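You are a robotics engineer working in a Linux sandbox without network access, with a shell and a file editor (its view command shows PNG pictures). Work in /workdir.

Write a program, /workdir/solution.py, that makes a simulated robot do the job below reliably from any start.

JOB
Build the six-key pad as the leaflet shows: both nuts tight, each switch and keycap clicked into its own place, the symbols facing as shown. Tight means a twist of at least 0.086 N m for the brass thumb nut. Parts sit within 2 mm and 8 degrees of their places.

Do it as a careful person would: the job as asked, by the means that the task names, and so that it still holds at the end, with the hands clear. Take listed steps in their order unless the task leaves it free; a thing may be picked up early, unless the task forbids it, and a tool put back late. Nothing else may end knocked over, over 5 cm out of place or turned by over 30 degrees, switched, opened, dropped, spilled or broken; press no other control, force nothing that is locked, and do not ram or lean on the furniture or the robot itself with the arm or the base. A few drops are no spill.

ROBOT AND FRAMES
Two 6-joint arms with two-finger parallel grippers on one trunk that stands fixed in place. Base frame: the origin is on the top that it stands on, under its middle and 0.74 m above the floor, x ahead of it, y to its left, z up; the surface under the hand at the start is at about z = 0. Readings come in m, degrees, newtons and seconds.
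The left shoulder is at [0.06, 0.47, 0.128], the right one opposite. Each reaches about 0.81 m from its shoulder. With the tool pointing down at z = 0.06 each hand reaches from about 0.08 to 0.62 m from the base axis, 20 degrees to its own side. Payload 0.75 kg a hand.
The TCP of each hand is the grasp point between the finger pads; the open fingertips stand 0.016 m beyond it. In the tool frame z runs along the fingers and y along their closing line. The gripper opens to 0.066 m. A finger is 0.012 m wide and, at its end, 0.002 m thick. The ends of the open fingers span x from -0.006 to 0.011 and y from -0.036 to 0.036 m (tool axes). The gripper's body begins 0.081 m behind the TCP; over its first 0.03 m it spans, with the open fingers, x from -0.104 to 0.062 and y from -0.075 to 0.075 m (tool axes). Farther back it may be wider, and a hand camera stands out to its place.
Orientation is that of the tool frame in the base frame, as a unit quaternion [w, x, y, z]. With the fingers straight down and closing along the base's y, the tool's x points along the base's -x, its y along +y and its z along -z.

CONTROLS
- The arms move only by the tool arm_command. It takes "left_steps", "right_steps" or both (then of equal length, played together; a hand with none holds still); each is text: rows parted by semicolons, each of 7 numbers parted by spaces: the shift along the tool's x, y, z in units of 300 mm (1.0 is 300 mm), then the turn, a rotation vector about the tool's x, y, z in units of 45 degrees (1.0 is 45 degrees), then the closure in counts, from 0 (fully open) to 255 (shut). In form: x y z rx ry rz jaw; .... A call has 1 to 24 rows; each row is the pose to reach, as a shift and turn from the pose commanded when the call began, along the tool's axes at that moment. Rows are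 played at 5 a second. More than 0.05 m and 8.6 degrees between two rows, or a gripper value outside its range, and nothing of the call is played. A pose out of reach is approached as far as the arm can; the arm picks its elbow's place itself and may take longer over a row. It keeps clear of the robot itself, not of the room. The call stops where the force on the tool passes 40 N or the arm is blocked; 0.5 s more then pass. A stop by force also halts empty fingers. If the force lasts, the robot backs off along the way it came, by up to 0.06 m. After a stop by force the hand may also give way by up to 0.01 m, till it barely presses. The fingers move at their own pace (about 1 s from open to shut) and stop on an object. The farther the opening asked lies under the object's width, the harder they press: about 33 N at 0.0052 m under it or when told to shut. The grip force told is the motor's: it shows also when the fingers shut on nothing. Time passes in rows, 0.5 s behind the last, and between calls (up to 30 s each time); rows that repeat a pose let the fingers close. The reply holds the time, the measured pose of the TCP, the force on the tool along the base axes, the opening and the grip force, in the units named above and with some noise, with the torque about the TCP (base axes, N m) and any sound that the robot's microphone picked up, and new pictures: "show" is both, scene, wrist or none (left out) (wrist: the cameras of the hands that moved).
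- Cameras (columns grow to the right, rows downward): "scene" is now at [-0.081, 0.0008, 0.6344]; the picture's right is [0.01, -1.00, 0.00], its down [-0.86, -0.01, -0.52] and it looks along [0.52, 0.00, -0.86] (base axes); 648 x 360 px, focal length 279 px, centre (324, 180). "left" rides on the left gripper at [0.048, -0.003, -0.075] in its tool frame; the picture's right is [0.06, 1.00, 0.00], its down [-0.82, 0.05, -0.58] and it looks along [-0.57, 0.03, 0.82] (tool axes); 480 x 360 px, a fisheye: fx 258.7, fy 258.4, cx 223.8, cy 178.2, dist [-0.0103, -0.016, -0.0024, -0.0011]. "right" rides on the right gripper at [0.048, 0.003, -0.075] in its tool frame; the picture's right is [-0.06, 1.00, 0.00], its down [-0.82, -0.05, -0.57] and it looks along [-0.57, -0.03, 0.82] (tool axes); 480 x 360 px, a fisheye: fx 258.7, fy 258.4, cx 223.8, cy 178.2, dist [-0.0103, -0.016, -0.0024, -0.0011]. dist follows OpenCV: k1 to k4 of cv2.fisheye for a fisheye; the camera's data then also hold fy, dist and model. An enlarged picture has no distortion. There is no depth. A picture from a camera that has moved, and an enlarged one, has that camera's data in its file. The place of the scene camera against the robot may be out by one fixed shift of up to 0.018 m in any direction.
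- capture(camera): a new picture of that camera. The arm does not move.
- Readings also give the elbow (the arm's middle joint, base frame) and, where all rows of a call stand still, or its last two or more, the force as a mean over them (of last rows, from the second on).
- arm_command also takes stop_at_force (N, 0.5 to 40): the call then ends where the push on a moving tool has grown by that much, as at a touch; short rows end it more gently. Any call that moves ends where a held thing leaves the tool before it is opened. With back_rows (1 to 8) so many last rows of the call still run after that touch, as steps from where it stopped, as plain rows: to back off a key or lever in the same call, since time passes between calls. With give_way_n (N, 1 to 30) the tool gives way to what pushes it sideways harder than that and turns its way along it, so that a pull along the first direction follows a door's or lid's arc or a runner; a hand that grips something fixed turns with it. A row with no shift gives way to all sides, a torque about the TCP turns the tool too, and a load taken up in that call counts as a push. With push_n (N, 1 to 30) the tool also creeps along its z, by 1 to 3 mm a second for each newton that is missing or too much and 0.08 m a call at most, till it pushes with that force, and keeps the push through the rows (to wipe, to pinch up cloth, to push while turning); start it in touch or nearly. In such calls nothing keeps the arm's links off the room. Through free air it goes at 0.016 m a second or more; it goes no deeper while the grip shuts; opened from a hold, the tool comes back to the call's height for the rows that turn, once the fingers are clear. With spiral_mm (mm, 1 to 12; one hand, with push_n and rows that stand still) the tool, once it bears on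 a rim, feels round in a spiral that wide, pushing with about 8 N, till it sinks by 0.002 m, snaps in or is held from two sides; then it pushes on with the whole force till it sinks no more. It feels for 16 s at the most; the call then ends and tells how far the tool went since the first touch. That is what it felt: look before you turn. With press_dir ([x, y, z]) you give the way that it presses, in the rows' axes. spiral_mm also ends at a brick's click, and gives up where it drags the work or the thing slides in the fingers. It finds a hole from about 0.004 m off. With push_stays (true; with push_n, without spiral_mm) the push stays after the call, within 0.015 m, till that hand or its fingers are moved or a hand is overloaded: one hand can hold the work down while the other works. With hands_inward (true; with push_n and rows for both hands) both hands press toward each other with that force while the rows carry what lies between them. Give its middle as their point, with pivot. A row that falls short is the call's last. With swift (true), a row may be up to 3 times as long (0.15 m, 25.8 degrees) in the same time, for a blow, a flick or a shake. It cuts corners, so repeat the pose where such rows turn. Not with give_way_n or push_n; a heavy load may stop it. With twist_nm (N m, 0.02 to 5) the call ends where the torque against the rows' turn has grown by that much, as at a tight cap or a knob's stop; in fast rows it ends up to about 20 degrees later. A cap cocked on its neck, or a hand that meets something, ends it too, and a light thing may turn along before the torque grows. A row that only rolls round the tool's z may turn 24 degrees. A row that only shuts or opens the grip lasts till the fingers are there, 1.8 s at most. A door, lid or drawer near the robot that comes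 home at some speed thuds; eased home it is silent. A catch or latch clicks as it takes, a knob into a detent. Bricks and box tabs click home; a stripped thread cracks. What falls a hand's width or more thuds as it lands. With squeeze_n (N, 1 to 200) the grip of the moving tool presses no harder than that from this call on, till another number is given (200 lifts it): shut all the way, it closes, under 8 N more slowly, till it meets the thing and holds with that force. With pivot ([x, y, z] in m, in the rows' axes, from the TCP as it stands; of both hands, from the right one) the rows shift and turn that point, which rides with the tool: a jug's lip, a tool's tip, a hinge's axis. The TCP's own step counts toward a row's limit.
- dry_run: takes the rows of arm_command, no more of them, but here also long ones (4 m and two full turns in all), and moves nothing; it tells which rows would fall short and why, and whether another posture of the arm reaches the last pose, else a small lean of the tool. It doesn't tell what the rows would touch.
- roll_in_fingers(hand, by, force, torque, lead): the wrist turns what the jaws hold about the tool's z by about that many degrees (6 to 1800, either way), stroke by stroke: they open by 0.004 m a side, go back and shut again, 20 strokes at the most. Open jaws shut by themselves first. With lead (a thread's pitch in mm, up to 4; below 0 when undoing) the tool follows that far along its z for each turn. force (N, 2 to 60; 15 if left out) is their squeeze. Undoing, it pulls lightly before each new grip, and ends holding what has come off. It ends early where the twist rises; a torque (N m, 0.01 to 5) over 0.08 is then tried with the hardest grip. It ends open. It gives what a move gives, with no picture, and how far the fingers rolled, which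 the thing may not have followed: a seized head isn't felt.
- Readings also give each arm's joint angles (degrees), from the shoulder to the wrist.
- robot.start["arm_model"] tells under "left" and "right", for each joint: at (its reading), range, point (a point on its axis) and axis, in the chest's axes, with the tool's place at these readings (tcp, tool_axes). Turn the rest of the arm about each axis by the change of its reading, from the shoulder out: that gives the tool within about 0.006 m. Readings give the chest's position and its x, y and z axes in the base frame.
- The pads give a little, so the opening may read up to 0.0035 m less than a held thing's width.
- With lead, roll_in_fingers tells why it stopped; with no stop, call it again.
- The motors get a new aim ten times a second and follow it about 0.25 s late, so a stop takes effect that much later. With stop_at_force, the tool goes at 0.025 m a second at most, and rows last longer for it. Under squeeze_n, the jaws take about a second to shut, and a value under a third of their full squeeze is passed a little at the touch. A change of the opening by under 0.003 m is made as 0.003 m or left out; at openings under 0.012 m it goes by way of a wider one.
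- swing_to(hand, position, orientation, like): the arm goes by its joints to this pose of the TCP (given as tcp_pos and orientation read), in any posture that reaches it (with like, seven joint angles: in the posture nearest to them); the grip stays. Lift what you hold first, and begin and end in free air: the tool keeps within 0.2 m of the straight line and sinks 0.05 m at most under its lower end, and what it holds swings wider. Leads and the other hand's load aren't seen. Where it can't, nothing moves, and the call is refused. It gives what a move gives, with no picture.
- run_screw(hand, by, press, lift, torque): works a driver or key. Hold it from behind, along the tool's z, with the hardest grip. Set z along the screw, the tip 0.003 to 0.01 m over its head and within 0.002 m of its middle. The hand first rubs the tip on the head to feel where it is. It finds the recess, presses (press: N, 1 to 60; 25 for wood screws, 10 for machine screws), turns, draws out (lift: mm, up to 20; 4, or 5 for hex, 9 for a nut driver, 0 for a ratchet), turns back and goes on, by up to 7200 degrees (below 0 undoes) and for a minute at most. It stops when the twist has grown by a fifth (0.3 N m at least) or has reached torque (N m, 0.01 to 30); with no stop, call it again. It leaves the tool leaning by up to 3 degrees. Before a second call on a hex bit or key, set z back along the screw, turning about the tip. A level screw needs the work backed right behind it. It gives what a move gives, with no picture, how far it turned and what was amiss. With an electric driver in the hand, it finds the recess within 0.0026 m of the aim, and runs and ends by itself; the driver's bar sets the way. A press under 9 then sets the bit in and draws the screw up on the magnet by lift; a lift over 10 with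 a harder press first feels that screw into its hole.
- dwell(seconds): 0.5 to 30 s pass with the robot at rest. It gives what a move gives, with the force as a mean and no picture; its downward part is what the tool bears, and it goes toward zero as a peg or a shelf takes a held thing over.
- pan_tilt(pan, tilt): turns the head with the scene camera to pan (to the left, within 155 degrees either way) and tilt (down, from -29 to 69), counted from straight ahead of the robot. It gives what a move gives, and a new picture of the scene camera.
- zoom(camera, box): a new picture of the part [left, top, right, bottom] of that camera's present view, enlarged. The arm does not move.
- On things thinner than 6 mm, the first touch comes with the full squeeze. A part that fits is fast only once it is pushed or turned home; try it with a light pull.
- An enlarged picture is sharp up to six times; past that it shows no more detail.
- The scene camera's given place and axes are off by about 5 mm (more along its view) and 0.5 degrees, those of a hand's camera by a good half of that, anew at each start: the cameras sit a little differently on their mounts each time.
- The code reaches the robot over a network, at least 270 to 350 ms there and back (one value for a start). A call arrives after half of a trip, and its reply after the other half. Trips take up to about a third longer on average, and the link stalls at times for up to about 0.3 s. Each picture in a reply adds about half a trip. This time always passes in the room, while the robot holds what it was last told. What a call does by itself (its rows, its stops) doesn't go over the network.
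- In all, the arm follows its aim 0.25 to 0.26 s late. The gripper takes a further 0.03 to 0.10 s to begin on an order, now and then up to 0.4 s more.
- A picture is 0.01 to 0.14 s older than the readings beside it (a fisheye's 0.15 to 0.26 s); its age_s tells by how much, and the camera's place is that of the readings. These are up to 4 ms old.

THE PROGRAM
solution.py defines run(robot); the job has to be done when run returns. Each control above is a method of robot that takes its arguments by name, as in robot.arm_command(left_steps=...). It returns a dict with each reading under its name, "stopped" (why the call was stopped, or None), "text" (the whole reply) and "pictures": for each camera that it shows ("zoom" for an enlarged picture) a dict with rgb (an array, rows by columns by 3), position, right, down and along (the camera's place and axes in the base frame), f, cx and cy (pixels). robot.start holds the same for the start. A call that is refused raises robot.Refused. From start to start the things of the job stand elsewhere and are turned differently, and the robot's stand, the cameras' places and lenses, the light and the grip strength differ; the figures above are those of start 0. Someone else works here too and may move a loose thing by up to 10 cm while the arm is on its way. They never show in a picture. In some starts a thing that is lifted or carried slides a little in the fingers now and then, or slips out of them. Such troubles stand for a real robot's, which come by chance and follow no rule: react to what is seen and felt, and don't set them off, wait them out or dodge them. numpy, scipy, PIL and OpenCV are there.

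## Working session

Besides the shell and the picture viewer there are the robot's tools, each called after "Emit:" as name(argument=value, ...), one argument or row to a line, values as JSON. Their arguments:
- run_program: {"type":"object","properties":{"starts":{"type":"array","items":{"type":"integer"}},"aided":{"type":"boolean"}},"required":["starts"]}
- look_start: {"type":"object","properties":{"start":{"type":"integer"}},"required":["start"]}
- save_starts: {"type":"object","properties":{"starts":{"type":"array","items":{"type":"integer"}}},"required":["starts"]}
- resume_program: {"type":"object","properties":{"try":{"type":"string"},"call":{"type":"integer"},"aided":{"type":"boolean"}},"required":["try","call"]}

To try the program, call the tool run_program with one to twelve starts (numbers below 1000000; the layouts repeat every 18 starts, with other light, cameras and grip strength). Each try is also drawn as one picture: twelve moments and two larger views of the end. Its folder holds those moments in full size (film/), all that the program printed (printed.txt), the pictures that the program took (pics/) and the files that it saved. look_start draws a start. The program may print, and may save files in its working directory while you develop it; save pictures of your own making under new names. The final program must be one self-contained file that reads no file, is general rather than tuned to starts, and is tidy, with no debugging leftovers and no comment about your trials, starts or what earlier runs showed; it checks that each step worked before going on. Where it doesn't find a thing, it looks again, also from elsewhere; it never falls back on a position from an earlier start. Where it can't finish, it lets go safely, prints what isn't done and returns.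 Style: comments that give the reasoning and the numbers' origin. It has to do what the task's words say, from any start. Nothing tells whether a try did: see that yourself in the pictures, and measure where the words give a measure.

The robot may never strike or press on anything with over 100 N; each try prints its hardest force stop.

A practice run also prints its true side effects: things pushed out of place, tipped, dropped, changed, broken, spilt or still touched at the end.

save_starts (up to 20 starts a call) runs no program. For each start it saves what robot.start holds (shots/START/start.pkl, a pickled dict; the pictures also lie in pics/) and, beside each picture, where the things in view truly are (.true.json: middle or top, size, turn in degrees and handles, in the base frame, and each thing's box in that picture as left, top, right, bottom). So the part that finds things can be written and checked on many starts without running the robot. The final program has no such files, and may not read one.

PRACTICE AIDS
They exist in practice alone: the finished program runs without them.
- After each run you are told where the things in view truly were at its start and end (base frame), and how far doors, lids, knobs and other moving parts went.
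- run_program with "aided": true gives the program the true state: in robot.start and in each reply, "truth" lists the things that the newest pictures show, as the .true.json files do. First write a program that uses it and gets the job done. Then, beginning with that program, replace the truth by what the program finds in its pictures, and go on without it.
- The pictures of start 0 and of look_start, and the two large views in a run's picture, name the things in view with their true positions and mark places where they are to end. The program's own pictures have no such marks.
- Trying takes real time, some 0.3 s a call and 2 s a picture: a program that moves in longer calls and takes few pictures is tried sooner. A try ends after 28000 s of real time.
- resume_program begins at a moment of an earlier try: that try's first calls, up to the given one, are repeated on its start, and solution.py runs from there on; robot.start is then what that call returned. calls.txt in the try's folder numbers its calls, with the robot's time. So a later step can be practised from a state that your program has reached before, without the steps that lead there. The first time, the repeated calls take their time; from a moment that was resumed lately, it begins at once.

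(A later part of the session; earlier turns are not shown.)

```bash
cd /workdir; cat src/a_geometry.py src/b_shapes.py src/c_vision.py
```

```text
import copy
from collections import Counter
from contextlib import suppress
from functools import partial
from itertools import islice, product

import cv2
import numpy as np
from scipy.optimize import linear_sum_assignment
from scipy.spatial import ConvexHull
from scipy.spatial.transform import Rotation

MM = 1e-3
DEG = np.pi / 180


# ---------------------------------------------------------------- poses (4 x 4, metres)

def pose(R=None, p=None):
    T = np.eye(4)
    if R is not None:
        T[:3, :3] = R
    if p is not None:
        T[:3, 3] = p
    return T


def shift(x=0.0, y=0.0, z=0.0):
    return pose(p=(x, y, z))


def rotation(vector):
    return cv2.Rodrigues(np.array(vector, float))[0]


def turn(axis, degrees):
    return pose(rotation(np.eye(3)["xyz".index(axis)] * degrees * DEG))


def swivel(T, degrees):
    """A pose turned about the vertical through its own origin."""
    return pose(turn("z", degrees)[:3, :3] @ T[:3, :3], T[:3, 3])


def flat(T):
    """A pose laid level on the table."""
    return shift(*T[:2, 3]) @ turn("z", bearing(T[:3, 0]))


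def inverse(T):
    return pose(T[:3, :3].T, -T[:3, :3].T @ T[:3, 3])


def apply(T, points):
    return np.asarray(points) @ T[:3, :3].T + T[:3, 3]


def from_vector(x):
    """Pose from a shift and a rotation vector."""
    return pose(rotation(x[3:]), x[:3])


def to_vector(T):
    return np.r_[T[:3, 3], Rotation.from_matrix(T[:3, :3]).as_rotvec()]


def distance(A, B):
    return float(np.linalg.norm(A[:3, 3] - B[:3, 3]))


def angle(A, B):
    """Degrees between the orientations of two poses."""
    return float(np.arccos(np.clip((np.trace(A[:3, :3].T @ B[:3, :3]) - 1) / 2, -1, 1)) / DEG)


def tilt(T):
    """Degrees between a pose's z axis and the vertical."""
    return float(np.arccos(np.clip(T[2, 2], -1, 1)) / DEG)


def bearing(v):
    return float(np.arctan2(v[1], v[0]) / DEG)


def wrap(degrees, period=360):
    return (degrees + period / 2) % period - period / 2


def unit(v):
    return v / (np.linalg.norm(v, axis=-1, keepdims=True) + 1e-12)


def nearest_rotation(M):
    u, _, vt = np.linalg.svd(M)
    return u @ vt
from a_geometry import *


# ---------------------------------------------------------------- wire models

def rect(w, d, z, x=0.0, y=0.0):
    return np.array([[x + w / 2, y + d / 2, z], [x - w / 2, y + d / 2, z],
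                     [x - w / 2, y - d / 2, z], [x + w / 2, y - d / 2, z]])


def ring(r, z, x=0.0, y=0.0, n=24):
    a = np.arange(n) * 2 * np.pi / n
    return np.c_[x + r * np.cos(a), y + r * np.sin(a), np.full(n, z)]


class Shape:
    """What a camera can see of a thing: straight edges, and convex solids that hide edges.

    Built in millimetres, kept in metres. An edge is a row of its two ends and, on a round
    wall, the normals of the two facets beside it: such an edge shows only on the outline.
    """

    def __init__(self):
        self.edges = np.zeros((0, 12))
        self.solids, self.hulls = [], []      # each solid's planes, and its corners
        self.corners = np.zeros((0, 3))

    @property
    def radius(self):
        return np.linalg.norm(self.edges[:, :3], axis=1).max()

    def line(self, a, b, normals=(0,) * 6):
        self.edges = np.r_[self.edges, [np.r_[np.multiply(a, MM), np.multiply(b, MM), normals]]]
        return self

    def loop(self, points):
        for a, b in zip(points, np.roll(points, -1, 0)):
            self.line(a, b)
        return self

    def solid(self, *outlines):
        points = np.concatenate(outlines) * MM
        self.solids.append(np.unique(ConvexHull(points).equations.round(7), axis=0))
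        self.hulls.append(points)
        self.corners = np.r_[self.corners, points]
        return self

    def prism(self, low, high, smooth=False, loops=(True, True)):
        self.solid(low, high)
        for outline, drawn in zip((low, high), loops):
            if drawn:
                self.loop(outline)
        n = unit(np.cross(np.roll(low, -1, 0) - low, high - low))
        for i in range(len(low)):
            self.line(low[i], high[i], np.r_[n[i - 1], n[i]] if smooth else (0,) * 6)
        return self

    def box(self, w, d, bottom, top, x=0.0, y=0.0, loops=(True, True)):
        return self.prism(rect(w, d, bottom, x, y), rect(w, d, top, x, y), loops=loops)

    def add(self, other, T=np.eye(4), edges=True):
        """Joins another shape at pose T; without its edges it only hides things."""
        R = T[:3, :3]
        if edges:
            e = other.edges
            moved = np.c_[apply(T, e[:, :3]), apply(T, e[:, 3:6]), e[:, 6:9] @ R.T, e[:, 9:] @ R.T]
            self.edges = np.r_[self.edges, moved]
            self.corners = np.r_[self.corners, apply(T, other.corners)]
        self.solids += [planes @ inverse(T) for planes in other.solids]
        return self

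    def hides(self, points, eye):
        """Which of the points are hidden from the eye (both in the shape's frame)."""
        hidden = np.zeros(len(points), bool)
        for planes in self.solids:
            # Clip each line of sight against the solid, shrunk so that its own edges stay out.
            depth = points @ planes[:, :3].T + planes[:, 3] + 0.06 * MM
            rate = (eye - points) @ planes[:, :3].T
            rate[np.abs(rate) < 1e-12] = 1e-12
            t = -depth / rate
            hidden |= np.where(rate < 0, t, 0).max(1).clip(0) < np.where(rate > 0, t, 1).min(1).clip(None, 1)
        return hidden

    def samples(self, step):
        """Points along all edges, no more than `step` apart."""
        return np.concatenate([np.linspace(a, b, int(np.linalg.norm(a - b) / step) + 2)[1:]
                               for a, b in zip(self.edges[:, :3], self.edges[:, 3:6])])

    def clearance(self, points):
        """How far each point stays outside the solids, at least; negative inside one."""
        return np.min([(points @ planes[:, :3].T + planes[:, 3]).max(1) for planes in self.solids], axis=0)


# All sizes (mm) were measured by fitting these models to enlarged hand-camera pictures.
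# The pad's frame: origin under the base's middle, x along the row of keys, orange stripe at -y.
STUD_X = (-75.0, 75.0)
KEY_X = tuple(19.0 * (i - 2.5) for i in range(6))
DECK_Z, SEAT_Z, STUD_TOP = 15.0, 19.0, 31.0
BOARD_THICK, PLATE_THICK, NUT_HEIGHT, CAP_HEIGHT = 1.6, 5.0, 12.0, 11.0
HOUSING_TOP, STEM_TOP = 6.65, 10.8
PLATE_TOP = SEAT_Z + BOARD_THICK + PLATE_THICK


def rounded(w, d, r, z):
    arc = ring(r, 0, n=16)
    return np.array([corner + arc[(4 * i + k) % 16]
                     for i, corner in enumerate(rect(w - 2 * r, d - 2 * r, z)) for k in range(5)])


def base_shape():
    foot, rim, deck = rounded(189.8, 83.9, 8, 1), rounded(189.8, 83.9, 8, 12), rounded(186.2, 80.1, 6.5, DECK_Z)
    s = Shape().solid(foot, rim, deck)
    # The chamfer's edges count only against the table: the near ones are faint and mislead.
    for i in range(len(rim)):
        wall, chamfer = (unit(np.cross(rim[i] - rim[i - 1], up)) for up in ((0, 0, 1), deck[i] - rim[i]))
        s.line(rim[i - 1], rim[i], np.r_[wall, chamfer]).line(deck[i - 1], deck[i], np.r_[chamfer, 0, 0, 1])
    for y in (-9, 9):
        s.box(120, 3.1, DECK_Z, 18.7, y=y)
    for x in STUD_X:
        s.prism(ring(6.03, DECK_Z, x, n=6), ring(6.03, 18.9, x, n=6))
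        s.prism(ring(2.05, SEAT_Z, x, n=12), ring(2.05, STUD_TOP - 1.1, x, n=12), True, (False, False))
        s.prism(ring(2.05, STUD_TOP - 1.1, x, n=12), ring(1.22, STUD_TOP, x, n=12), True, (False, True))
    return s.loop(rect(170.2, 5.15, DECK_Z + 0.05, y=-33.95))


def board_shape():
    top = BOARD_THICK
    s = Shape().solid(rect(170, 32, 0), rect(170, 32, top)).solid(rect(34, 20, 0, -43, 24), rect(34, 20, top, -43, 24))
    s.solid(rect(28, 13, top, -43, 27), rect(28, 13, 5, -43, 27))      # the socket and the chip on the tab
    s.solid(rect(110, 8, -1.8), rect(110, 8, 0))                       # the switches' sockets underneath
    outline = np.array([(85, 16), (-26, 16), (-26, 34), (-60, 34), (-60, 16), (-85, 16), (-85, -16), (85, -16)])
    for z in (0, top):
        s.loop(np.c_[outline, np.full(8, z)])
    for x in STUD_X + KEY_X:
        s.loop(ring(4.1, top, x, n=16)).loop(ring(2.3 if x in STUD_X else 2.16, top, x, n=16))
    return s


def plate_shape():
    top = PLATE_THICK
    s = Shape().box(170, 32, 0, top)
    for x in STUD_X:
        s.loop(ring(2.2, top, x, n=16))
    for x in KEY_X:
        s.loop(rect(14.24, 14.24, top, x))
    return s


def nut_shape():
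    s = Shape().prism(ring(9, 3), ring(9, NUT_HEIGHT), True).loop(ring(2.42, NUT_HEIGHT, n=16))
    return s.solid(ring(4, 0, n=8), ring(4, 3, n=8))


def plus(long, short, z):
    a, b = long / 2, short / 2
    return np.array([(x * c - y * s, x * s + y * c, z) for c, s in ((1, 0), (0, 1), (-1, 0), (0, -1))
                     for x, y in ((a, -b), (a, b), (b, b))])


def switch_shape():
    """Origin in the middle of the flange's underside, which comes to lie on the plate."""
    s = Shape().prism(ring(1.25, -7.9, n=12), ring(1.82, -4.9, n=12), True, (False, False))
    s.prism(rect(12.2, 12.2, -4.9), rect(13.95, 13.95, -3.05), loops=(True, False))
    s.box(13.95, 13.95, -3.05, 0, loops=(False, False)).box(15.5, 15.5, 0, 1.17)
    s.prism(rect(14.55, 14.55, 1.17), rect(13.46, 13.46, HOUSING_TOP), loops=(False, True))
    s.loop(rect(6.7, 6.7, HOUSING_TOP)).loop(plus(4, 1.35, STEM_TOP))
    for w, d in ((4, 1.35), (1.35, 4)):
        s.solid(rect(w, d, HOUSING_TOP), rect(w, d, STEM_TOP))
    return s


def triangle(back, point):
    return [(back, -3.7), (point, 0), (back, 3.7)]


def cap_shape(symbol):
    s = Shape().prism(rect(18, 18, 0), rect(15.5, 15.5, CAP_HEIGHT))
    for outline in symbol:
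        s.loop(np.c_[np.array(outline)[:, :2], np.full(len(outline), CAP_HEIGHT)])
    return s


SYMBOLS = {"white": [triangle(4.9, 0), triangle(0, -4.9)],
           "teal": [triangle(-3, 4.2)],
           "grey": [triangle(-4.9, 0), triangle(0, 4.9)],
           "orange": [rect(6.4, 6.4, 0)],
           "black": [rect(8.7, 2, 0)],
           "pink": [plus(8.6, 2, 0)]}


def tray_shape():
    s = Shape().box(134, 84, 0, 12)
    for x in (-46, 0, 46):
        s.loop(rect(14.4, 14.4, 12, x, -24)).loop(rect(14.4, 14.4, 12, x, 24))
    return s


def stand_shape():
    s = Shape().box(129, 50, 0, 3, loops=(False, True))
    for x in (-57.5, 57.5):
        s.box(7.7, 49.5, 3, 14, x, loops=(False, True))
    return s


def leaflet_shape():
    """An A3 card that leans back by 30 degrees; origin in the middle of its foot, x to its back."""
    face = np.array([(0, 211, 0), (0, -211, 0), (151, -211, 261.5), (151, 211, 261.5)])
    return Shape().loop(face).solid(face, face[:2] + (200, 0, 0))


# The tool's frame has its origin between the very ends of the fingers, as found by touching the table.

def both_fingers(gap, *points):
    """Points of a finger (y outward from its pad) on both sides, at an opening of `gap` mm."""
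    return [np.array([(x, side * (gap / 2 + y), z) for x, y, z in points]) for side in (-1, 1)]


def finger_shape(gap):
    """The fingers' outline near their tips, as the hand's camera sees it."""
    s = Shape()
    for front, outer, rear, knee, root in both_fingers(gap, (4.5, 0.17, 1.8), (4.5, 1.74, 1.8), (-4.82, -0.12, 0.06),
                                                       (9.73, 11.5, -22.5), (-15.7, 2.94, -29.5)):
        s.line(front, rear).line(front, outer).line(outer, knee).line(rear, root)
    return s


def finger_screen(gap):
    """What the fingers hide from the hand's camera, with about 0.4 mm to spare."""
    s = Shape()
    for points in both_fingers(gap, (5.7, -0.3, 0.4), (5.7, 2.1, 0.4), (-5.2, -0.5, 0.4), (-5.2, 2.5, 0.4),
                               (18, 27, -60), (18, 5, -60), (-33, 7, -75), (-33, 45, -75)):
        s.solid(points)
    for points in both_fingers(gap, (23, 8, -56), (23, 36, -56), (27, 8, -70), (27, 36, -70),
                               (-28, 8, -95), (-28, 50, -95)):
        s.solid(points)
    return s


def finger_body():
    """Points on the hull of the finger at +y, with the jaws shut."""
    s = Shape()
    sections = [np.array([(front, inner, z), (rear, inner, z), (rear, outer, z), ((front + rear) / 2, outer, z),
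                          (front, outer, z)])
                for z, rear, front, inner, outer in ((0, -5.5, 5.5, 0, 2), (-25, -15, 12, 2, 13), (-70, -33, 29, 6, 30))]
    tip = Shape().prism(sections[0], sections[1], loops=(True, False))
    return np.r_[tip.samples(2.5 * MM), s.prism(sections[1], sections[2]).samples(8 * MM)]


def gripper_body():
    """Points on the rail, the camera and the bracket opposite it."""
    s = Shape().box(68, 152, -122, -92, -2).box(34, 30, -112, -84, 47).box(80, 52, -145, -108, -70)
    return s.samples(12 * MM)
from b_shapes import *


# ---------------------------------------------------------------- pictures and model fitting

class Picture:
    """A camera's picture with its lens; `pose` is the camera's pose in the robot's base frame."""

    def __init__(self, data):
        self.rgb = data["rgb"]
        self.height, self.width = self.rgb.shape[:2]
        axes = np.stack([data["right"], data["down"], data["along"]], 1)
        self.pose = pose(nearest_rotation(axes), data["position"])
        self.focal = np.array([data["f"], data.get("fy", data["f"])])
        self.centre = np.array([data["cx"], data["cy"]]) - 0.5      # pixel middles count from 0.5
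        self.fisheye = data.get("dist")
        self.smooth = cv2.GaussianBlur(self.rgb.astype(np.float32), (0, 0), 1.0)

    def around(self, point, radius):
        """The part of this picture that lies within `radius` (m) of a point."""
        middle, half = self.project(point)[0], radius / self.grain(point)
        (u0, v0), (u1, v1) = np.clip([middle - half, middle + half], 0, (self.width, self.height)).astype(int)
        part = copy.copy(self)
        part.rgb, part.smooth = self.rgb[v0:v1, u0:u1], self.smooth[v0:v1, u0:u1]
        part.height, part.width, part.centre = v1 - v0, u1 - u0, self.centre - (u0, v0)
        return part

    def grain(self, point):
        """Metres to a pixel at a point."""
        seen = apply(inverse(self.pose), point)
        return (seen[2] if self.fisheye is None else np.linalg.norm(seen)) / self.focal[0]

    def _bend(self, theta):
        return 1 + sum(k * theta ** (2 * i + 2) for i, k in enumerate(self.fisheye))

    def pixels(self, points):
        """Where points, given in the camera's frame, show."""
        if self.fisheye is None:
            return points[:, :2] / np.maximum(points[:, 2:], 1e-4) * self.focal + self.centre
        r = np.hypot(points[:, :1], points[:, 1:2]) + 1e-12
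        theta = np.arctan2(r, points[:, 2:])
        return points[:, :2] / r * theta * self._bend(theta) * self.focal + self.centre

    def rays(self, pixels):
        m = (np.atleast_2d(pixels) - self.centre) / self.focal
        if self.fisheye is None:
            return unit(np.c_[m, np.ones(len(m))])
        bent = theta = np.linalg.norm(m, axis=1, keepdims=True) + 1e-12
        for _ in range(6):
            theta = bent / self._bend(theta)
        return np.c_[m / bent * np.sin(theta), np.cos(theta)]

    def project(self, points):
        return self.pixels(apply(inverse(self.pose), np.atleast_2d(points)))

    def on_level(self, pixels, z):
        """Where the pixels' rays meet the level plane at height z."""
        rays = self.rays(pixels) @ self.pose[:3, :3].T
        return self.pose[:3, 3] + rays * ((z - self.pose[2, 3]) / np.minimum(rays[:, 2:], -1e-3))

    def inside(self, pixels, margin=3):
        return ((pixels > margin) & (pixels < np.array([self.width, self.height]) - 1 - margin)).all(1)


class Outline:
    """Points every few pixels along the edges of a shape at pose T that a picture shows."""

    def __init__(self, picture, shape, T, step=5.0, screen=None, clip=True):
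        view = inverse(picture.pose) @ T
        eye, e = inverse(view)[:3, 3], shape.edges
        sight = eye - e[:, :3]
        sides = (e[:, 6:9] * sight).sum(1) * (e[:, 9:] * sight).sum(1)
        a, b = apply(view, e[:, :3]), apply(view, e[:, 3:6])
        length = np.linalg.norm(picture.pixels(a) - picture.pixels(b), axis=1).clip(0, 3000)
        # Carrying the remainder from edge to edge samples a ring of short edges evenly, too.
        reach = np.cumsum(np.where(sides <= 0, length, 0))
        at = np.arange(step / 2, reach[-1], step)
        i = np.searchsorted(reach, at)
        along = e[i, 3:6] - e[i, :3]
        points = e[i, 3:6] - along * ((reach[i] - at) / length[i])[:, None]
        seen = apply(view, points)
        keep = (seen[:, 2] > 0.01) & (picture.inside(picture.pixels(seen)) | (not clip))
        keep[keep] = ~shape.hides(points[keep], eye)
        if screen is not None:
            keep[keep] = ~screen.hides(apply(T, points[keep]), picture.pose[:3, 3])
        self.picture, self.points, self.edge = picture, points[keep], i[keep]
        self.pixels = picture.pixels(seen[keep])
        self.tangents = unit(picture.pixels(apply(view, self.points + unit(along[keep]) * 1e-4)) - self.pixels)
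        self.normals = self.tangents[:, ::-1] * (-1, 1)

    def match(self, radius):
        """Finds the picture's edge across each point, within `radius` pixels."""
        offsets = np.arange(-radius - 1, radius + 1.01, 0.5)
        profile = 0
        for slide in (-1.5, 0, 1.5):
            at = (self.pixels + self.tangents * slide)[:, None] + self.normals[:, None] * offsets[:, None]
            profile = profile + cv2.remap(self.picture.smooth, at.astype(np.float32), None, cv2.INTER_LINEAR,
                                          borderMode=cv2.BORDER_REPLICATE) / 3
        # The grain grows with the root of the brightness, so slopes are judged against that.
        profile = profile * 4 / np.sqrt(profile.mean(1, keepdims=True) + 8)
        slope = np.linalg.norm(profile[:, 2:] - profile[:, :-2], axis=2)
        before, here, after, offsets = slope[:, :-2], slope[:, 1:-1], slope[:, 2:], offsets[2:-2]
        merit = ((here >= before) & (here >= after)) * here / (here + 3) * np.exp(-0.8 * (offsets / radius) ** 2)
        best = np.arange(len(merit)), merit.argmax(1)
        a, b, c = before[best], here[best], after[best]
        offset = offsets[best[1]] + 0.5 * np.clip(0.5 * (a - c) / np.minimum(a - 2 * b + c, -1e-6), -1, 1)
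        self.found = self.pixels + self.normals * offset[:, None]
        self.weights = (merit[best] > 0) * (b > 0.8) * (b / (b + 2)) ** 2      # 0.8: the grain's slope

    def misfit(self, T):
        """Distances (pixels) to the found edges at pose T, and their change with a step of T."""
        view = inverse(self.picture.pose) @ T
        seen = apply(view, self.points)
        pixels = self.picture.pixels(seen)
        pull = np.stack([((self.picture.pixels(seen + axis * 1e-6) - pixels) * self.normals).sum(1) / 1e-6
                         for axis in view[:3, :3].T], 1)
        return ((self.found - pixels) * self.normals).sum(1), np.c_[pull, np.cross(self.points, pull)]


class Fit:
    """A fitted pose, the share of the model's edges that the pictures confirm, and its information."""

    def __init__(self, T, share=0.0, count=0, information=np.zeros((6, 6))):
        self.pose, self.share, self.count, self.information = T, share, count, information


def near(metres, degrees):
    """A prior: the pose is about as guessed, on all axes or on each. Priors give standard deviations."""
    return lambda guess, T: to_vector(inverse(guess) @ T) / np.r_[np.ones(3) * metres, np.ones(3) * degrees * DEG]


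def resting(metres, degrees):
    """A prior: height and tilt are about as guessed, place and turn on the table are free."""
    return lambda guess, T: np.r_[(T[:3, 3] - guess[:3, 3]) / (0.3, 0.3, metres),
                                  np.cross(T[2, :3], guess[2, :3]) / (degrees * DEG)]


def refine(picture, shape, T, prior, radii=(5, 3, 2, 2), screen=None):
    """Moves a shape from pose T till its edges lie on the picture's; prior(T) holds it back."""
    step = np.clip(shape.radius / picture.grain(T[:3, 3]) / 8, 2, 5)
    for radius in radii:
        outline = Outline(picture, shape, T, step, screen)
        if len(outline.points) < 12:
            return Fit(T)
        outline.match(radius)
        found, known = outline.weights, prior(T)
        slope = np.stack([(prior(T @ from_vector(step * 1e-6)) - known) / 1e-6 for step in np.eye(6)], 1)
        for width in (0.5, 0.3, 0.2, 0.2):
            misfit, J = outline.misfit(T)
            # Neighbouring points share their errors, so ten of them count as one of 1 px.
            weights = 0.1 * found / (1 + (misfit / max(0.5, radius * width)) ** 2)
            information = J.T @ (J * weights[:, None])
            T = T @ from_vector(np.linalg.solve(information + slope.T @ slope + np.eye(6),
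                                                J.T @ (misfit * weights) - slope.T @ prior(T)))
    return Fit(T, float(np.mean((np.abs(misfit) < 1) * np.minimum(1, found / 0.4))), len(found), information)


class EdgeMap:
    """A shrunken picture's edge strength in eight directions, to try many poses quickly."""

    def __init__(self, picture, shrink, reach, blind=None):
        self.picture, self.shrink, self.reach = picture, shrink, int(np.ceil(reach / shrink))
        size = round(picture.width / shrink), round(picture.height / shrink)
        self.scale = np.divide(size, (picture.width, picture.height))
        small = cv2.resize(picture.rgb.astype(np.float32), size, interpolation=cv2.INTER_AREA)
        small = cv2.GaussianBlur(8 * np.sqrt(small + 8), (0, 0), 0.8)
        gx, gy = cv2.Sobel(small, -1, 1, 0) / 8, cv2.Sobel(small, -1, 0, 1) / 8
        xx, xy, yy = (gx * gx).sum(2), (gx * gy).sum(2), (gy * gy).sum(2)
        strength = np.sqrt(xx + yy)
        if blind is not None:
            strength *= 1 - cv2.resize(blind, size, interpolation=cv2.INTER_NEAREST)
        self.pad = 2 * self.reach + 1
        self.maps = []
        for a in np.arange(8) * np.pi / 4:
            agree = ((xx - yy) * np.cos(a) + 2 * xy * np.sin(a)) / (xx + yy + 1e-6)
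            merit = np.maximum(agree, 0) ** 2 * strength ** 2 / (strength ** 2 + 2.0 ** 2)
            self.maps.append(np.pad(merit.astype(np.float32), self.pad, constant_values=0.1))

    def slide(self, shape, T, screen=None):
        """The best merit of the shape's outline when slid over the picture, and the pose for it."""
        outline = Outline(self.picture, shape, T, 2.5 * self.shrink, screen, clip=False)
        r = self.reach
        at = np.round((outline.pixels + 0.5) * self.scale - 0.5).astype(int) + self.pad
        near = ((at >= r) & (at < np.array(self.maps[0].shape[::-1]) - r)).all(1)
        if near.sum() < 8:
            return 0.0, T
        bins = np.round(np.arctan2(outline.normals[:, 1], outline.normals[:, 0]) / (np.pi / 8)).astype(int) % 8
        total = sum(self.maps[k][v - r:v + r + 1, u - r:u + r + 1] for (u, v), k in zip(at[near], bins[near]))
        v, u = np.unravel_index(total.argmax(), total.shape)
        middle = apply(inverse(self.picture.pose) @ T, outline.points[near].mean(0))
        ray = self.picture.rays(self.picture.pixels(middle[None]) + (np.array([u, v]) - r) / self.scale)[0]
        step = self.picture.pose[:3, :3] @ (ray * middle[2] / ray[2] - middle)
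        return float(total.max() / (near.sum() + 5)), shift(*step) @ T


def search(picture, shape, guesses, reach, detail, prior, screen=None, tries=3):
    """The best fit that starts within `reach` (m) of one of the guessed poses.

    `detail` (m) is how far a guess's outline may be off in form; it sets the coarseness.
    """
    grain = picture.grain(guesses[0][:3, 3])
    shrink = max(1.0, detail / grain)
    edges = EdgeMap(picture, shrink, reach / grain)
    ranked = sorted(((*edges.slide(shape, guess, screen), guess) for guess in guesses), key=lambda found: -found[0])
    radii = [r for r in (16, 10, 6, 4) if r < 3.5 * shrink] + [3, 2, 2]
    return max((refine(picture, shape, T, partial(prior, guess), radii, screen) for _, T, guess in ranked[:tries]),
               key=lambda fit: fit.share)


def search_closely(picture, shape, guesses, reach, detail, prior, screen=None, tries=3):
    """A search, and a finer one around its result: close parallel edges easily catch a fit."""
    fit = search(picture, shape, guesses, reach, detail, prior, screen, tries)
    guess = min(guesses, key=lambda T: angle(T, fit.pose))
    grain = picture.grain(fit.pose[:3, 3])
    step = 4 * grain / shape.radius         # moves the outline by about four pixels
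    sight = fit.pose[:3, 3] - picture.pose[:3, 3]
    nearby = [fit.pose] + [shift(*sight * s) @ fit.pose for s in (-step, step)]
    nearby += [fit.pose @ pose(rotation(axis * s)) for axis in np.eye(3) for s in (-step, step)]
    finer = search(picture, shape, nearby, 16 * grain, 2.5 * grain, lambda _, T: prior(guess, T), screen)
    return max(fit, finer, key=lambda found: found.share)
```

```bash
cd /workdir; cat src/d_arm.py src/e_things.py
```

```text
from c_vision import *


# ---------------------------------------------------------------- the arm's geometry and its errors

JOINTS = [0, 1, 3, 4, 5, 6]             # the third of the seven readings is no joint
GIVE = np.array([0, 0.134, 0.118, 0, 0, 0])     # degrees that shoulder and elbow yield to 1 N m
DOWN = pose(np.diag([-1.0, 1.0, -1.0]))  # fingers down, camera looking along the base's x


def reading(reply, side):
    w, x, y, z = reply[side + "_orientation"]
    return pose(Rotation.from_quat([x, y, z, w]).as_matrix(), reply[side + "_tcp_pos"])


class Chain:
    """An arm's kinematics from robot.start["arm_model"]; joint angles are in degrees."""

    def __init__(self, start, side):
        model, chest = start["arm_model"][side], np.array(start["chest position"])
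        self.at = np.array(model["at"])[JOINTS]
        self.limits = np.array(model["range"])[JOINTS]
        self.points = np.array(model["point"])[JOINTS] + chest
        self.axes = unit(np.array(model["axis"])[JOINTS])
        self.home = pose(nearest_rotation(np.array(model["tool_axes"]).T), np.array(model["tcp"]) + chest)
        self.offsets, self.mount, self.flange = np.zeros(6), np.eye(4), np.eye(4)

    def frames(self, q):
        """The tool's pose, and a point on each joint's axis and that axis."""
        T, points, axes = self.mount, [], []
        for axis, point, a in zip(self.axes, self.points, (q + self.offsets - self.at) * DEG):
            points.append(T[:3, :3] @ point + T[:3, 3])
            axes.append(T[:3, :3] @ axis)
            R = rotation(axis * a)
            T = T @ pose(R, point - R @ point)
        return T @ self.home @ self.flange, np.array(points), np.array(axes)

    def tool(self, q):
        return self.frames(q)[0]

    def jacobian(self, q):
        T, points, axes = self.frames(q)
        return T, np.r_[np.cross(axes, T[:3, 3] - points).T, axes.T] * DEG

    def solve(self, goal, q):
        """The joint angles near q for a pose, or None."""
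        for _ in range(25):
            T, J = self.jacobian(q)
            miss = np.r_[goal[:3, 3] - T[:3, 3], to_vector(goal @ inverse(T))[3:]]
            if np.abs(miss).max() < 2e-6:
                return q
            step = np.linalg.solve(J.T @ J + 1e-10 * np.eye(6), J.T @ miss)
            q = q + step * min(1, 25 / np.abs(step).max())
        return None

    def loads(self, q):
        """Gravity's torque on each joint (N m), with guessed link masses."""
        T, points, axes = self.frames(q)
        middles = np.r_[(points[1:5] + points[2:6]) / 2, [apply(T, (0, 0, -0.09))]]
        weights = np.outer((0.8, 0.4, 0.35, 0.3, 0.6), (0, 0, -9.81))
        return np.array([np.cross(middles[max(j - 1, 0):] - points[j], weights[max(j - 1, 0):]).sum(0) @ axes[j]
                         for j in range(6)])

    def slack(self, q):
        """How far each joint sags under its order, and how far friction lets it trail (degrees).

        Both were fitted to the readings after some 250 free moves.
        """
        load = self.loads(q)
        return load * GIVE, (0.1, 0.1, 0.08, 0.18, 0.2, 0.18) + np.abs(load) * (0, 0.075, 0.075, 0, 0, 0)
from d_arm import *


# ---------------------------------------------------------------- the things of the job

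class Trouble(Exception):
    """A step did not work out; the text says what was seen or felt."""


class Thing:
    """Something on the table. `pose` is where it was last seen, and None while it is missing.

    A part has a `seat` in the pad's frame, and looks the same at so many `turns` about its z.
    """

    def __init__(self, name, shape, seat=None, turns=1):
        self.name, self.shape, self.seat, self.turns = name, shape, seat, turns
        self.pose, self.mounted = None, False
        self.fast = False       # it has clicked in, or has been screwed tight

    def lying(self, x, y, yaw, tilted=0.0, level=0.0):
        T = shift(x, y) @ turn("z", yaw) @ turn("y", tilted)
        return shift(z=level - apply(T, self.shape.corners)[:, 2].min()) @ T

    def like(self, T, other):
        """Of the poses that look the same as T, the one nearest to the other."""
        R = T[:3, :3].T @ other[:3, :3]
        yaw = bearing((R[0, 0] + R[1, 1], R[1, 0] - R[0, 1]))
        return T @ turn("z", yaw - wrap(yaw, 360 / self.turns))

    def facings(self, T):
        """The poses that only a symbol tells from T."""
        return [T]

    def standing(self, T, pad):
        """How far a part at pose T is beside its seat and above it, where that is worst."""
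        seat = pad @ self.seat
        T = min((self.like(facing, seat) for facing in self.facings(T)), key=partial(angle, seat))
        moved = apply(inverse(seat) @ T, self.marks) - self.marks
        return np.linalg.norm(moved[:, :2], axis=1).max(), moved[:, 2].max()

    def sits(self, T, pad, under):
        aside, height = self.standing(T, pad)
        return aside < 1.5 * MM and height < under


# For each kind of part: its `width` (mm) between the jaws, their `squeeze` (N), and the tilts at
# which it can lie (`rests`). Heights count from its seat: it meets its stud, hole or stem at `entry`
# and is lowered freely to `landing`; under `caught` it has gone in, and under `home` it is all the way.

class Board(Thing):
    """The fingertips may pinch it at `places` (x, y, the jaws' turn, width) and at `depths` (mm)."""

    width, squeeze, rests, home = 32.0, 25, (0.0,), 1.3 * MM
    marks = rect(150, 16, 0) * MM

    def __init__(self, name, shape, bottom, turns, places, depths):
        super().__init__(name, shape, shift(z=bottom * MM), turns)
        self.entry = (STUD_TOP - bottom) * MM
        self.landing, self.caught = self.entry - 5 * MM, self.entry - 2.5 * MM
        self.blank, self.places, self.depths = shape, places, depths


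class Piece(Thing):
    """A nut, switch or keycap. `paint` holds points of its faces that bear its colour.

    To seat it, the fingertips reach down to its height `tips`; else they pinch it at its `middle`.
    """

    marks = rect(10, 10, 0) * MM

    def __init__(self, name, shape, seat, turns, colour):
        super().__init__(name, shape, seat, turns)
        self.colour = np.array(colour, float)

    def guesses(self, point, level, tilts):
        """Poses on a level at these tilts, turned every way, with the middle over a point."""
        poses = []
        for tilted in tilts:
            for yaw in range(0, 360 if tilted % 180 else self.repeat, 15):
                T = self.lying(0, 0, yaw, tilted, level)
                poses.append(shift(*(point - apply(T, self.middle))[:2]) @ T)
        return poses


class Nut(Piece):
    width, squeeze, rests, repeat = 18.0, 30, (0.0, 90.0, 180.0), 1
    entry, landing, caught, home = np.array([STUD_TOP - PLATE_TOP, 3.8, 5.0, 0.8]) * MM
    middle, tips, blank = (0, 0, 7.5 * MM), 4 * MM, nut_shape()
    paint = np.r_[ring(6, NUT_HEIGHT, n=12), ring(9, 8, n=12)] * MM


class Switch(Piece):
    width, squeeze, rests, repeat = 15.0, 25, (101.0, 32.0, 138.0), 90
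    entry, landing, caught, home = np.array([4.9, 4.0, 2.3, 1.1]) * MM
    middle, tips, blank = (0, 0, 0.6 * MM), 2.5 * MM, switch_shape()
    paint = np.array([apply(turn("z", a), (7.02, y, 3.9)) for a in range(0, 360, 90) for y in range(-4, 5, 2)]) * MM


class Cap(Piece):
    width, squeeze, rests, repeat = 17.5, 25, (0.0, 96.5, 180.0), 90
    entry, landing, caught, home = np.array([STEM_TOP - HOUSING_TOP, 1.5, 2.5, 1.5]) * MM
    middle, tips, blank = (0, 0, 5.5 * MM), 3 * MM, cap_shape([])
    paint = np.r_[rect(12, 12, CAP_HEIGHT), ring(6.5, CAP_HEIGHT, n=4), ring(8.38, 5.5, n=4)] * MM

    def facings(self, T):
        return [T @ turn("z", yaw) for yaw in range(0, 360 // self.turns, 90)]


# Keys from left to right, as in the leaflet, with their colours where the table's grey is 100.
SWITCHES = {"red": (104, 33, 31), "yellow": (114, 94, 28), "blue": (32, 51, 94),
            "brown": (67, 41, 31), "green": (31, 79, 47), "purple": (69, 40, 87)}
CAPS = {"white": (147, 141, 136), "teal": (27, 88, 86), "grey": (75, 76, 77),
        "orange": (137, 73, 30), "black": (27, 28, 27), "pink": (146, 98, 114)}
BRASS = (87, 61, 21)


def kit():
    """The parts in the order of the leaflet's steps, each with its seat in the pad's frame."""
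    top = PLATE_TOP * MM
    # The board's tab, from x = -60 to -26, is in the jaws' way but can be pinched itself.
    across, tab = [(x, 0, 0, 32) for x in range(-56, 57, 14)], (-43, 27, 90, 34)
    parts = [Board("circuit board", board_shape(), SEAT_Z, 1, across[3:] + [tab], (-2, -1, 0)),
             Board("switch plate", plate_shape(), SEAT_Z + BOARD_THICK, 2, across, (1.2, 2.4))]
    parts += [Nut(side + " thumb nut", Nut.blank, shift(x * MM, 0, top), 360, BRASS)
              for side, x in zip(("left", "right"), STUD_X)]
    parts += [Switch(name + " switch", Switch.blank, shift(x * MM, 0, top), 4, colour)
              for (name, colour), x in zip(SWITCHES.items(), KEY_X)]
    parts += [Cap(name + " keycap", cap_shape(SYMBOLS[name]), shift(x * MM, 0, top + HOUSING_TOP * MM),
                  {"orange": 4, "black": 2, "pink": 4}.get(name, 1), colour)
              for (name, colour), x in zip(CAPS.items(), KEY_X)]
    return parts


def robot_shape(start):
    """The robot's parts that stand on the table: both arms' feet and the camera's mast."""
    s = Shape().solid(ring(52, 0, n=12), ring(52, 50, n=12)).solid(ring(42, 50, n=12), ring(42, 92, n=12))
    s.solid(ring(21, 92, n=12), ring(24, 400, -70, n=12))
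    for side in ("left", "right"):
        x, y, _ = Chain(start, side).points[0] / MM
        s.solid(*(np.r_[rect(204, 90, z, x, y), rect(90, 204, z, x, y)] for z in (0, 20)))
        s.solid(ring(68, 20, x, y, 12), ring(68, 85, x, y, 12))
        s.solid(*(rect(140, 110, z, x - 150, y) for z in (0, 70)))
    return s


class Room:
    """All that is known of the table and the things on it."""

    def __init__(self, start):
        self.robot = Thing("robot", robot_shape(start))
        self.robot.pose = np.eye(4)
        self.leaflet, self.tray = Thing("leaflet", leaflet_shape()), Thing("tray", tray_shape(), turns=2)
        self.stands = [Thing("stand", stand_shape(), turns=2) for _ in range(2)]
        self.base, self.parts = Thing("base", base_shape()), kit()

    def things(self, *but):
        for part in self.parts:
            if part.mounted and self.base.pose is not None:
                part.pose = self.base.pose @ part.seat
        everything = [self.robot, self.leaflet, self.tray, *self.stands, self.base, *self.parts]
        return [thing for thing in everything if thing.pose is not None and thing not in but]

    def pad(self, base=True, keys=True):
        """The base with what has been mounted on it, as one shape.

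        The plate has 0.7 mm of play on the studs, so a close look uses the base's edges or those of
        the plate's top and the keys. The layers between would give rows of like-looking edges.
        """
        shape = Shape()
        for part in self.parts:
            if part.mounted:
                shape.add(part.shape, part.seat, edges=keys and not isinstance(part, Nut))
        shape.edges = shape.edges[shape.edges[:, [2, 5]].min(1) > (PLATE_TOP - 0.1) * MM]
        return shape.add(self.base.shape, edges=base)

    def screen(self, point, radius, *but):
        """What may hide something within `radius` of a point."""
        screen = Shape()
        for thing in self.things(*but):
            if thing.shape.clearance(apply(inverse(thing.pose), [point]))[0] < radius + 0.04:
                screen.add(thing.shape, thing.pose, edges=False)
        return screen

    def clearance(self, points, *but, limit=0.03):
        """How far each point stays from all things but the given ones, up to `limit`."""
        gaps = np.full(len(points), limit)
        for thing in self.things(*but):
            local = apply(inverse(thing.pose), points)
            corners = thing.shape.corners
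            close = ((local > corners.min(0) - limit) & (local < corners.max(0) + limit)).all(1)
            if close.any():
                gaps[close] = np.minimum(gaps[close], thing.shape.clearance(local[close]))
        return gaps
```

```bash
cd /workdir; cat src/f_survey.py
```

```text
from e_things import *


# ---------------------------------------------------------------- finding things on the table

TABLE = (-0.08, 0.64), (-0.52, 0.52)    # the part of the table that the arms can reach (x, y)


def top_view(whole, tiles=(), grain=0.7 * MM):
    """Redraws pictures taken from one place as if that camera had looked straight down."""
    eye = whole.pose[:3, 3]
    xs, ys = (np.arange(high - grain / 2, low, -grain) for low, high in TABLE)
    ground = np.stack(np.broadcast_arrays(xs[:, None], ys, 0.0), -1).reshape(-1, 3)
    rgb = np.zeros((len(xs), len(ys), 3), np.float32)
    for picture in (whole, *tiles):
        pixels = picture.project(ground).astype(np.float32)
        seen = picture.inside(pixels, 2).reshape(rgb.shape[:2])
        layer = cv2.remap(picture.rgb, pixels.reshape(*seen.shape, 2), None, cv2.INTER_LINEAR,
                          borderMode=cv2.BORDER_REPLICATE)
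        if picture is whole:
            rgb[:] = first = layer
            blind = ~seen
        elif seen.any():
            # Each enlarged picture has an exposure of its own.
            rgb[seen] = layer[seen] * (first[seen].mean(0) / (layer[seen].mean(0) + 1e-3))
    view = Picture(dict(rgb=rgb.clip(0, 255).astype(np.uint8), position=eye, right=(0, -1, 0), down=(-1, 0, 0),
                        along=(0, 0, -1), f=eye[2] / grain, cx=(TABLE[1][1] - eye[1]) / grain,
                        cy=(TABLE[0][1] - eye[0]) / grain))
    view.blind = blind.astype(np.uint8)
    return view


def cover(view, things, margin=2):
    """Which pixels of a top view show one of the things or nothing, or lie within `margin` of those."""
    mask = view.blind.copy()
    for thing in things:
        for corners in thing.shape.hulls:
            points = apply(thing.pose, corners)
            points[:, 2] = points[:, 2].clip(None, view.pose[2, 3] - 0.03)
            cv2.fillConvexPoly(mask, cv2.convexHull(view.project(points).round().astype(np.int32)), 1)
    return cv2.dilate(mask, np.ones((2 * margin + 1,) * 2, np.uint8))


def table_colour(view, things):
    """The bare table's colour at each pixel: the median over 12 cm, large things left out."""
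    rgb = view.rgb.copy()
    taken = cover(view, things, 6) > 0
    rgb[taken] = np.median(rgb[~taken][::17], axis=0)
    small = cv2.medianBlur(cv2.resize(rgb, None, fx=1 / 8, fy=1 / 8, interpolation=cv2.INTER_AREA), 21)
    return cv2.resize(small, rgb.shape[1::-1]).astype(np.float32) + 1


def find_large(view, thing, shape, taken, prior, level=0.0, rolls=(0,), pitches=(0,)):
    """The best fit of a large thing anywhere in a top view, but on the things already `taken`."""
    middle = shift(*np.mean(TABLE, axis=1), level)
    grain = view.grain(middle[:3, 3])
    # With steps of 4 degrees, the ends of these things are off by 3 mm at the most.
    edges = EdgeMap(view, 3 * MM / grain, 0.45 / grain, cover(view, taken))
    found = [(*edges.slide(shape, middle @ turn("z", yaw) @ turn("x", roll)), roll)
             for yaw in range(0, 360 // thing.turns, 4) for roll in rolls[::2]]
    places = []
    for _, T, roll in sorted(found, key=lambda found: -found[0]):
        T = T @ turn("x", -roll)
        if len(places) < 4 and all(distance(T, other) > 0.02 or angle(T, other) > 15 for other in places):
            places.append(T)
    return max((search(view.around(T[:3, 3], shape.radius + 0.05), shape,
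                       [swivel(T, yaw) @ turn("y", pitch) @ turn("x", roll)
                        for yaw in range(-6, 7, 2) for roll in rolls for pitch in pitches],
                       0.025, 1.2 * MM, prior) for T in places), key=lambda fit: fit.share)


def find_stand(view, stand, room):
    """Boards hide most of a stand's edges, so it is found as a dark patch of its size."""
    shade = (view.smooth / table_colour(view, room.things())).mean(2)
    dark = np.clip(0.62 - shade, -0.15, 0.15) * (1 - cover(view, room.things())) * (1 - cover(view, [room.robot], 35))
    dark = cv2.resize(dark.astype(np.float32), None, fx=1 / 3, fy=1 / 3, interpolation=cv2.INTER_AREA)
    best = 0.0, None
    for yaw in range(0, 180, 3):
        patch = np.zeros((91, 91), np.float32)
        for extra, value in ((8, -1), (0, 1)):
            corners = apply(turn("z", yaw), rect(131 + extra, 54 + extra, 0) * MM)
            cv2.fillConvexPoly(patch, np.round(45 - corners[:, 1::-1] / 3 / view.grain((0, 0, 0))).astype(np.int32), value)
        _, merit, _, pixel = cv2.minMaxLoc(cv2.filter2D(dark, -1, patch, borderType=cv2.BORDER_CONSTANT))
        if merit > best[0]:
            best = merit, stand.lying(*view.on_level(np.multiply(pixel, 3) + 1, 4 * MM)[0, :2], yaw)
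    if best[0] < 15:        # a quarter of a stand scores about 50
        return None
    T = best[1]
    return search(view.around(T[:3, 3], 0.12), stand.shape, [swivel(T, yaw) for yaw in range(-4, 5, 2)], 8 * MM, MM,
                  resting(MM, 0.3), room.screen(T[:3, 3], 0.07)).pose


def unexplained(view, room):
    """The middles of the patches of edges that no known thing accounts for, strongest first."""
    root = 8 * np.sqrt(view.smooth + 8)
    slope = ((cv2.Sobel(root, -1, 1, 0) ** 2 + cv2.Sobel(root, -1, 0, 1) ** 2) / 64).sum(2)
    edges = slope ** 2 / (slope ** 2 + 12.0 ** 2)
    for thing in room.things(room.robot):
        for pixel in Outline(view, thing.shape, thing.pose, 2).pixels:
            cv2.circle(edges, pixel.round().astype(int).tolist(), 4, 0, -1)
    edges *= 1 - cover(view, [t for t in room.things() if t in (room.robot, room.leaflet) or t in room.parts], 3)
    density = cv2.GaussianBlur(edges, (0, 0), 6.5 * MM / view.grain((0, 0, 0)))
    while True:
        _, peak, _, pixel = cv2.minMaxLoc(density)
        if peak < 0.05:
            return
        yield pixel
        cv2.circle(density, pixel, round(0.02 / view.grain((0, 0, 0))), 0, -1)


def colour_seen(view, table, piece, T):
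    paint = piece.paint[~piece.blank.hides(piece.paint, apply(inverse(T), view.pose[:3, 3]))]
    u, v = np.clip(view.project(apply(T, paint)), 0, (view.width - 1, view.height - 1)).round().astype(int).T
    return np.median(100 * view.smooth[v, u] / table[v, u], axis=0)


def colour_misfit(seen, own):
    """About 1 or less for a match, and over 1.5 for the nearest other colour. Shade spares the hue."""
    (light, chroma), (own_light, own_chroma) = ((c.mean(), c - c.mean()) for c in (seen + 1, own))
    vivid, own_vivid = np.linalg.norm(chroma) / light, np.linalg.norm(own_chroma) / own_light
    hue = np.arccos(np.clip(unit(chroma) @ unit(own_chroma), -1, 1)) / DEG * min(1, own_vivid / 0.3) ** 2
    return float(np.linalg.norm([hue / 12, (vivid - own_vivid) / (0.12 + 0.3 * own_vivid),
                                 np.log(light / own_light) / 0.25]))


def find_pieces(view, room, pieces, tumbled):
    """Fits a nut, a switch and a cap to each patch, and shares the patches out by fit and colour.

    Pieces lie in their likeliest pose unless they may have `tumbled`.
    """
    table = table_colour(view, room.things())
    costs, poses, known = [], [], []
    for pixel in islice(unexplained(view, room), len(pieces) + 10):
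        ray = np.concatenate([view.on_level(pixel, z * MM) for z in range(40, -1, -1)])
        level = max(ray[room.clearance(ray) < 0, 2], default=0.0)
        point = view.on_level(pixel, level + 7 * MM)[0]
        patch, screen, tried = view.around(point, 0.04), room.screen(point, 0.02), {}
        for piece in pieces:
            if type(piece) not in tried:
                tilts = piece.rests if tumbled else piece.rests[:1]
                guesses = [T for z in {0.0, level} for T in piece.guesses(point, z, tilts)]
                fit = search(patch, piece.blank, guesses, 12 * MM, 0.8 * MM, resting(MM, 1.5), screen)
                twice = any(kind is type(piece) and distance(T, fit.pose) < 5 * MM for kind, T in known)
                known.append((type(piece), fit.pose))
                tried[type(piece)] = fit.pose, colour_seen(view, table, piece, fit.pose), 4 * (1 - fit.share + twice)
        found = [tried[type(piece)] for piece in pieces]
        costs.append([cost + colour_misfit(colour, piece.colour) for piece, (_, colour, cost) in zip(pieces, found)])
        poses.append([T for T, _, _ in found])
    costs = np.reshape(costs, (-1, len(pieces))).clip(None, 3.5)
    for i, k in zip(*linear_sum_assignment(costs)):
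        if costs[i, k] < 3.5:
            piece, T = pieces[k], poses[i][k]
            piece.pose = search_closely(view.around(T[:3, 3], 0.03), piece.shape, piece.facings(T), 3 * MM, 0.7 * MM,
                                        resting(MM, 1.5), room.screen(T[:3, 3], 0.02), tries=4).pose


def find_again(view, room, thing):
    """The pose of a thing that a top view shows within a few millimetres of where it was, or None."""
    shape, own = thing.shape, []
    if thing is room.base:
        shape, own = room.pad(), [part for part in room.parts if part.mounted]
    point = thing.pose[:3, 3]
    patch = view.around(point, shape.radius + 0.02)
    if min(patch.width, patch.height) < 20:
        return None
    prior = near(3 * MM, 3) if thing in room.parts else resting(0.5 * MM, 0.2)
    fit = search(patch, shape, [thing.pose], 5 * MM, MM, prior, room.screen(point, shape.radius, thing, *own))
    if isinstance(thing, Piece):
        colour = colour_seen(view, table_colour(view, room.things()), thing, fit.pose)
        if colour_misfit(colour, thing.colour) > 2:
            return None
    return fit.pose if fit.share > 0.55 else None


def find_leaflet(view, room):
    guesses = [shift(0.48) @ turn("z", yaw) for yaw in range(-30, 31, 2)]
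    room.leaflet.pose = search(view, room.leaflet.shape, guesses, 0.2, 3 * MM, resting(6 * MM, 0.5)).pose


def find_landmarks(view, room, head):
    """Finds the base and the tray, which tell the scene camera's height and tilt, and their sightings."""
    room.base.pose = room.tray.pose = None
    find_leaflet(view, room)
    sightings, stance = [], inverse(head.correction) @ view.pose
    for thing in (room.base, room.tray):
        fit = find_large(view, thing, thing.shape, room.things(), resting(10 * MM, 1))
        if fit.share > 0.55:
            thing.pose = fit.pose
            sightings.append(Sighting(head, stance, thing, view, fit))
    if room.base.pose is None:
        raise Trouble("the scene camera shows no base")
    calibrate(sightings)
    view.pose = head.viewpoint(stance)
    find_leaflet(view, room)
    return sightings


def find_missing(view, room, tumbled):
    """Looks all over a top view for the things that have no pose."""
    for thing, shape in ((room.base, room.pad()), (room.tray, room.tray.shape)):
        if thing.pose is None:
            fit = find_large(view, thing, shape, [t for t in room.things() if not t.mounted], resting(MM, 0.3))
            thing.pose = flat(fit.pose) if fit.share > 0.55 else None
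    for board in room.parts[1::-1]:
        if board.pose is None and not board.mounted:
            # Half off its stand, a board leans by up to 35 degrees across and 8 along.
            fit = find_large(view, board, board.shape, [t for t in room.things() if t not in room.stands],
                             resting(30 * MM, 15), 8 * MM, (-30, -15, 0, 15, 30), (-6, 0, 6))
            board.pose = fit.pose if fit.share > 0.65 else None
    for stand in room.stands:
        if stand.pose is None:
            stand.pose = find_stand(view, stand, room)
    pieces = [piece for piece in room.parts[2:] if piece.pose is None and not piece.mounted]
    if pieces:
        find_pieces(view, room, pieces, tumbled)


# ---------------------------------------------------------------- calibration

class Sighting:
    """A fit of a landmark (a thing that lies flat on the table) by a camera that stood at `stance`."""

    def __init__(self, camera, stance, landmark, picture, fit):
        self.camera, self.stance, self.landmark = camera, stance, landmark
        self.view = inverse(picture.pose) @ fit.pose
        self.root = 3 * np.linalg.cholesky(fit.information + np.eye(6)).T

    def misfit(self, T):
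        return self.root @ to_vector(inverse(self.camera.viewpoint(self.stance) @ self.view) @ T)


def calibrate(sightings):
    """Finds the errors of the cameras and arms, and the landmarks' places, that best fit all sightings.

    Returns each sighting's misfit in standard deviations.
    """
    cameras, marks = (list(dict.fromkeys(getattr(s, name) for s in sightings)) for name in ("camera", "landmark"))
    starts = [flat(mark.pose) for mark in marks]
    ends = np.cumsum([len(camera.ERRORS) for camera in cameras])

    def misfits(x):
        *errors, places = np.split(x, ends)
        for camera, sizes in zip(cameras, errors):
            camera.set_errors(sizes * camera.ERRORS)
        for mark, T, (dx, dy, yaw) in zip(marks, starts, places.reshape(-1, 3)):
            mark.pose = shift(dx * 0.1, dy * 0.1) @ swivel(T, yaw * 10)
        return np.array([s.misfit(s.landmark.pose) for s in sightings])

    x, weights = np.zeros(ends[-1] + 3 * len(marks)), np.ones((len(sightings), 1))
    for _ in range(6):
        now, unity = misfits(x), np.eye(len(x))
        J = np.stack([((misfits(x + step * 1e-5) - now) * weights).ravel() / 1e-5 for step in unity], 1)
        x = x - np.linalg.solve(J.T @ J + unity, J.T @ (now * weights).ravel() + x)
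        sizes = np.sqrt((misfits(x) ** 2).mean(1))
        weights = 1 / np.sqrt(1 + (sizes[:, None] / 2) ** 2)
    return sizes


class Head:
    """The scene camera. It is turned once and then stays, so that one correction holds for it."""

    ERRORS = np.r_[[10 * MM] * 3, [0.5 * DEG] * 3]

    def __init__(self, robot):
        self.robot, self.correction, self.centre = robot, np.eye(4), np.eye(4)

    def set_errors(self, x):
        self.correction = self.centre @ from_vector(x) @ inverse(self.centre)

    def viewpoint(self, given):
        return self.correction @ given

    def view(self):
        """A top view of the table, from enlarged pictures that each hold about 0.45 by 0.25 m."""
        whole = Picture(self.robot.capture(camera="scene")["pictures"]["scene"])
        self.centre = shift(*whole.pose[:3, 3])
        size, tile = np.array([whole.width, whole.height]), np.array([176, 98])
        pixels = whole.project([(x, y, 0) for x in (-0.05, 0.56) for y in (-0.48, 0.48)])
        low, high = pixels.min(0).clip(0, size), pixels.max(0).clip(0, size)
        us, vs = (np.linspace(a, b - t, int(np.ceil((b - a) / (t - 4)))) for a, b, t in zip(low, high, tile))
        tiles = [Picture(self.robot.zoom(camera="scene", box=[u, v, u + tile[0], v + tile[1]])["pictures"]["zoom"])
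                 for v in vs for u in us]
        for picture in (whole, *tiles):
            picture.pose = self.viewpoint(picture.pose)
        return top_view(whole, tiles)
```

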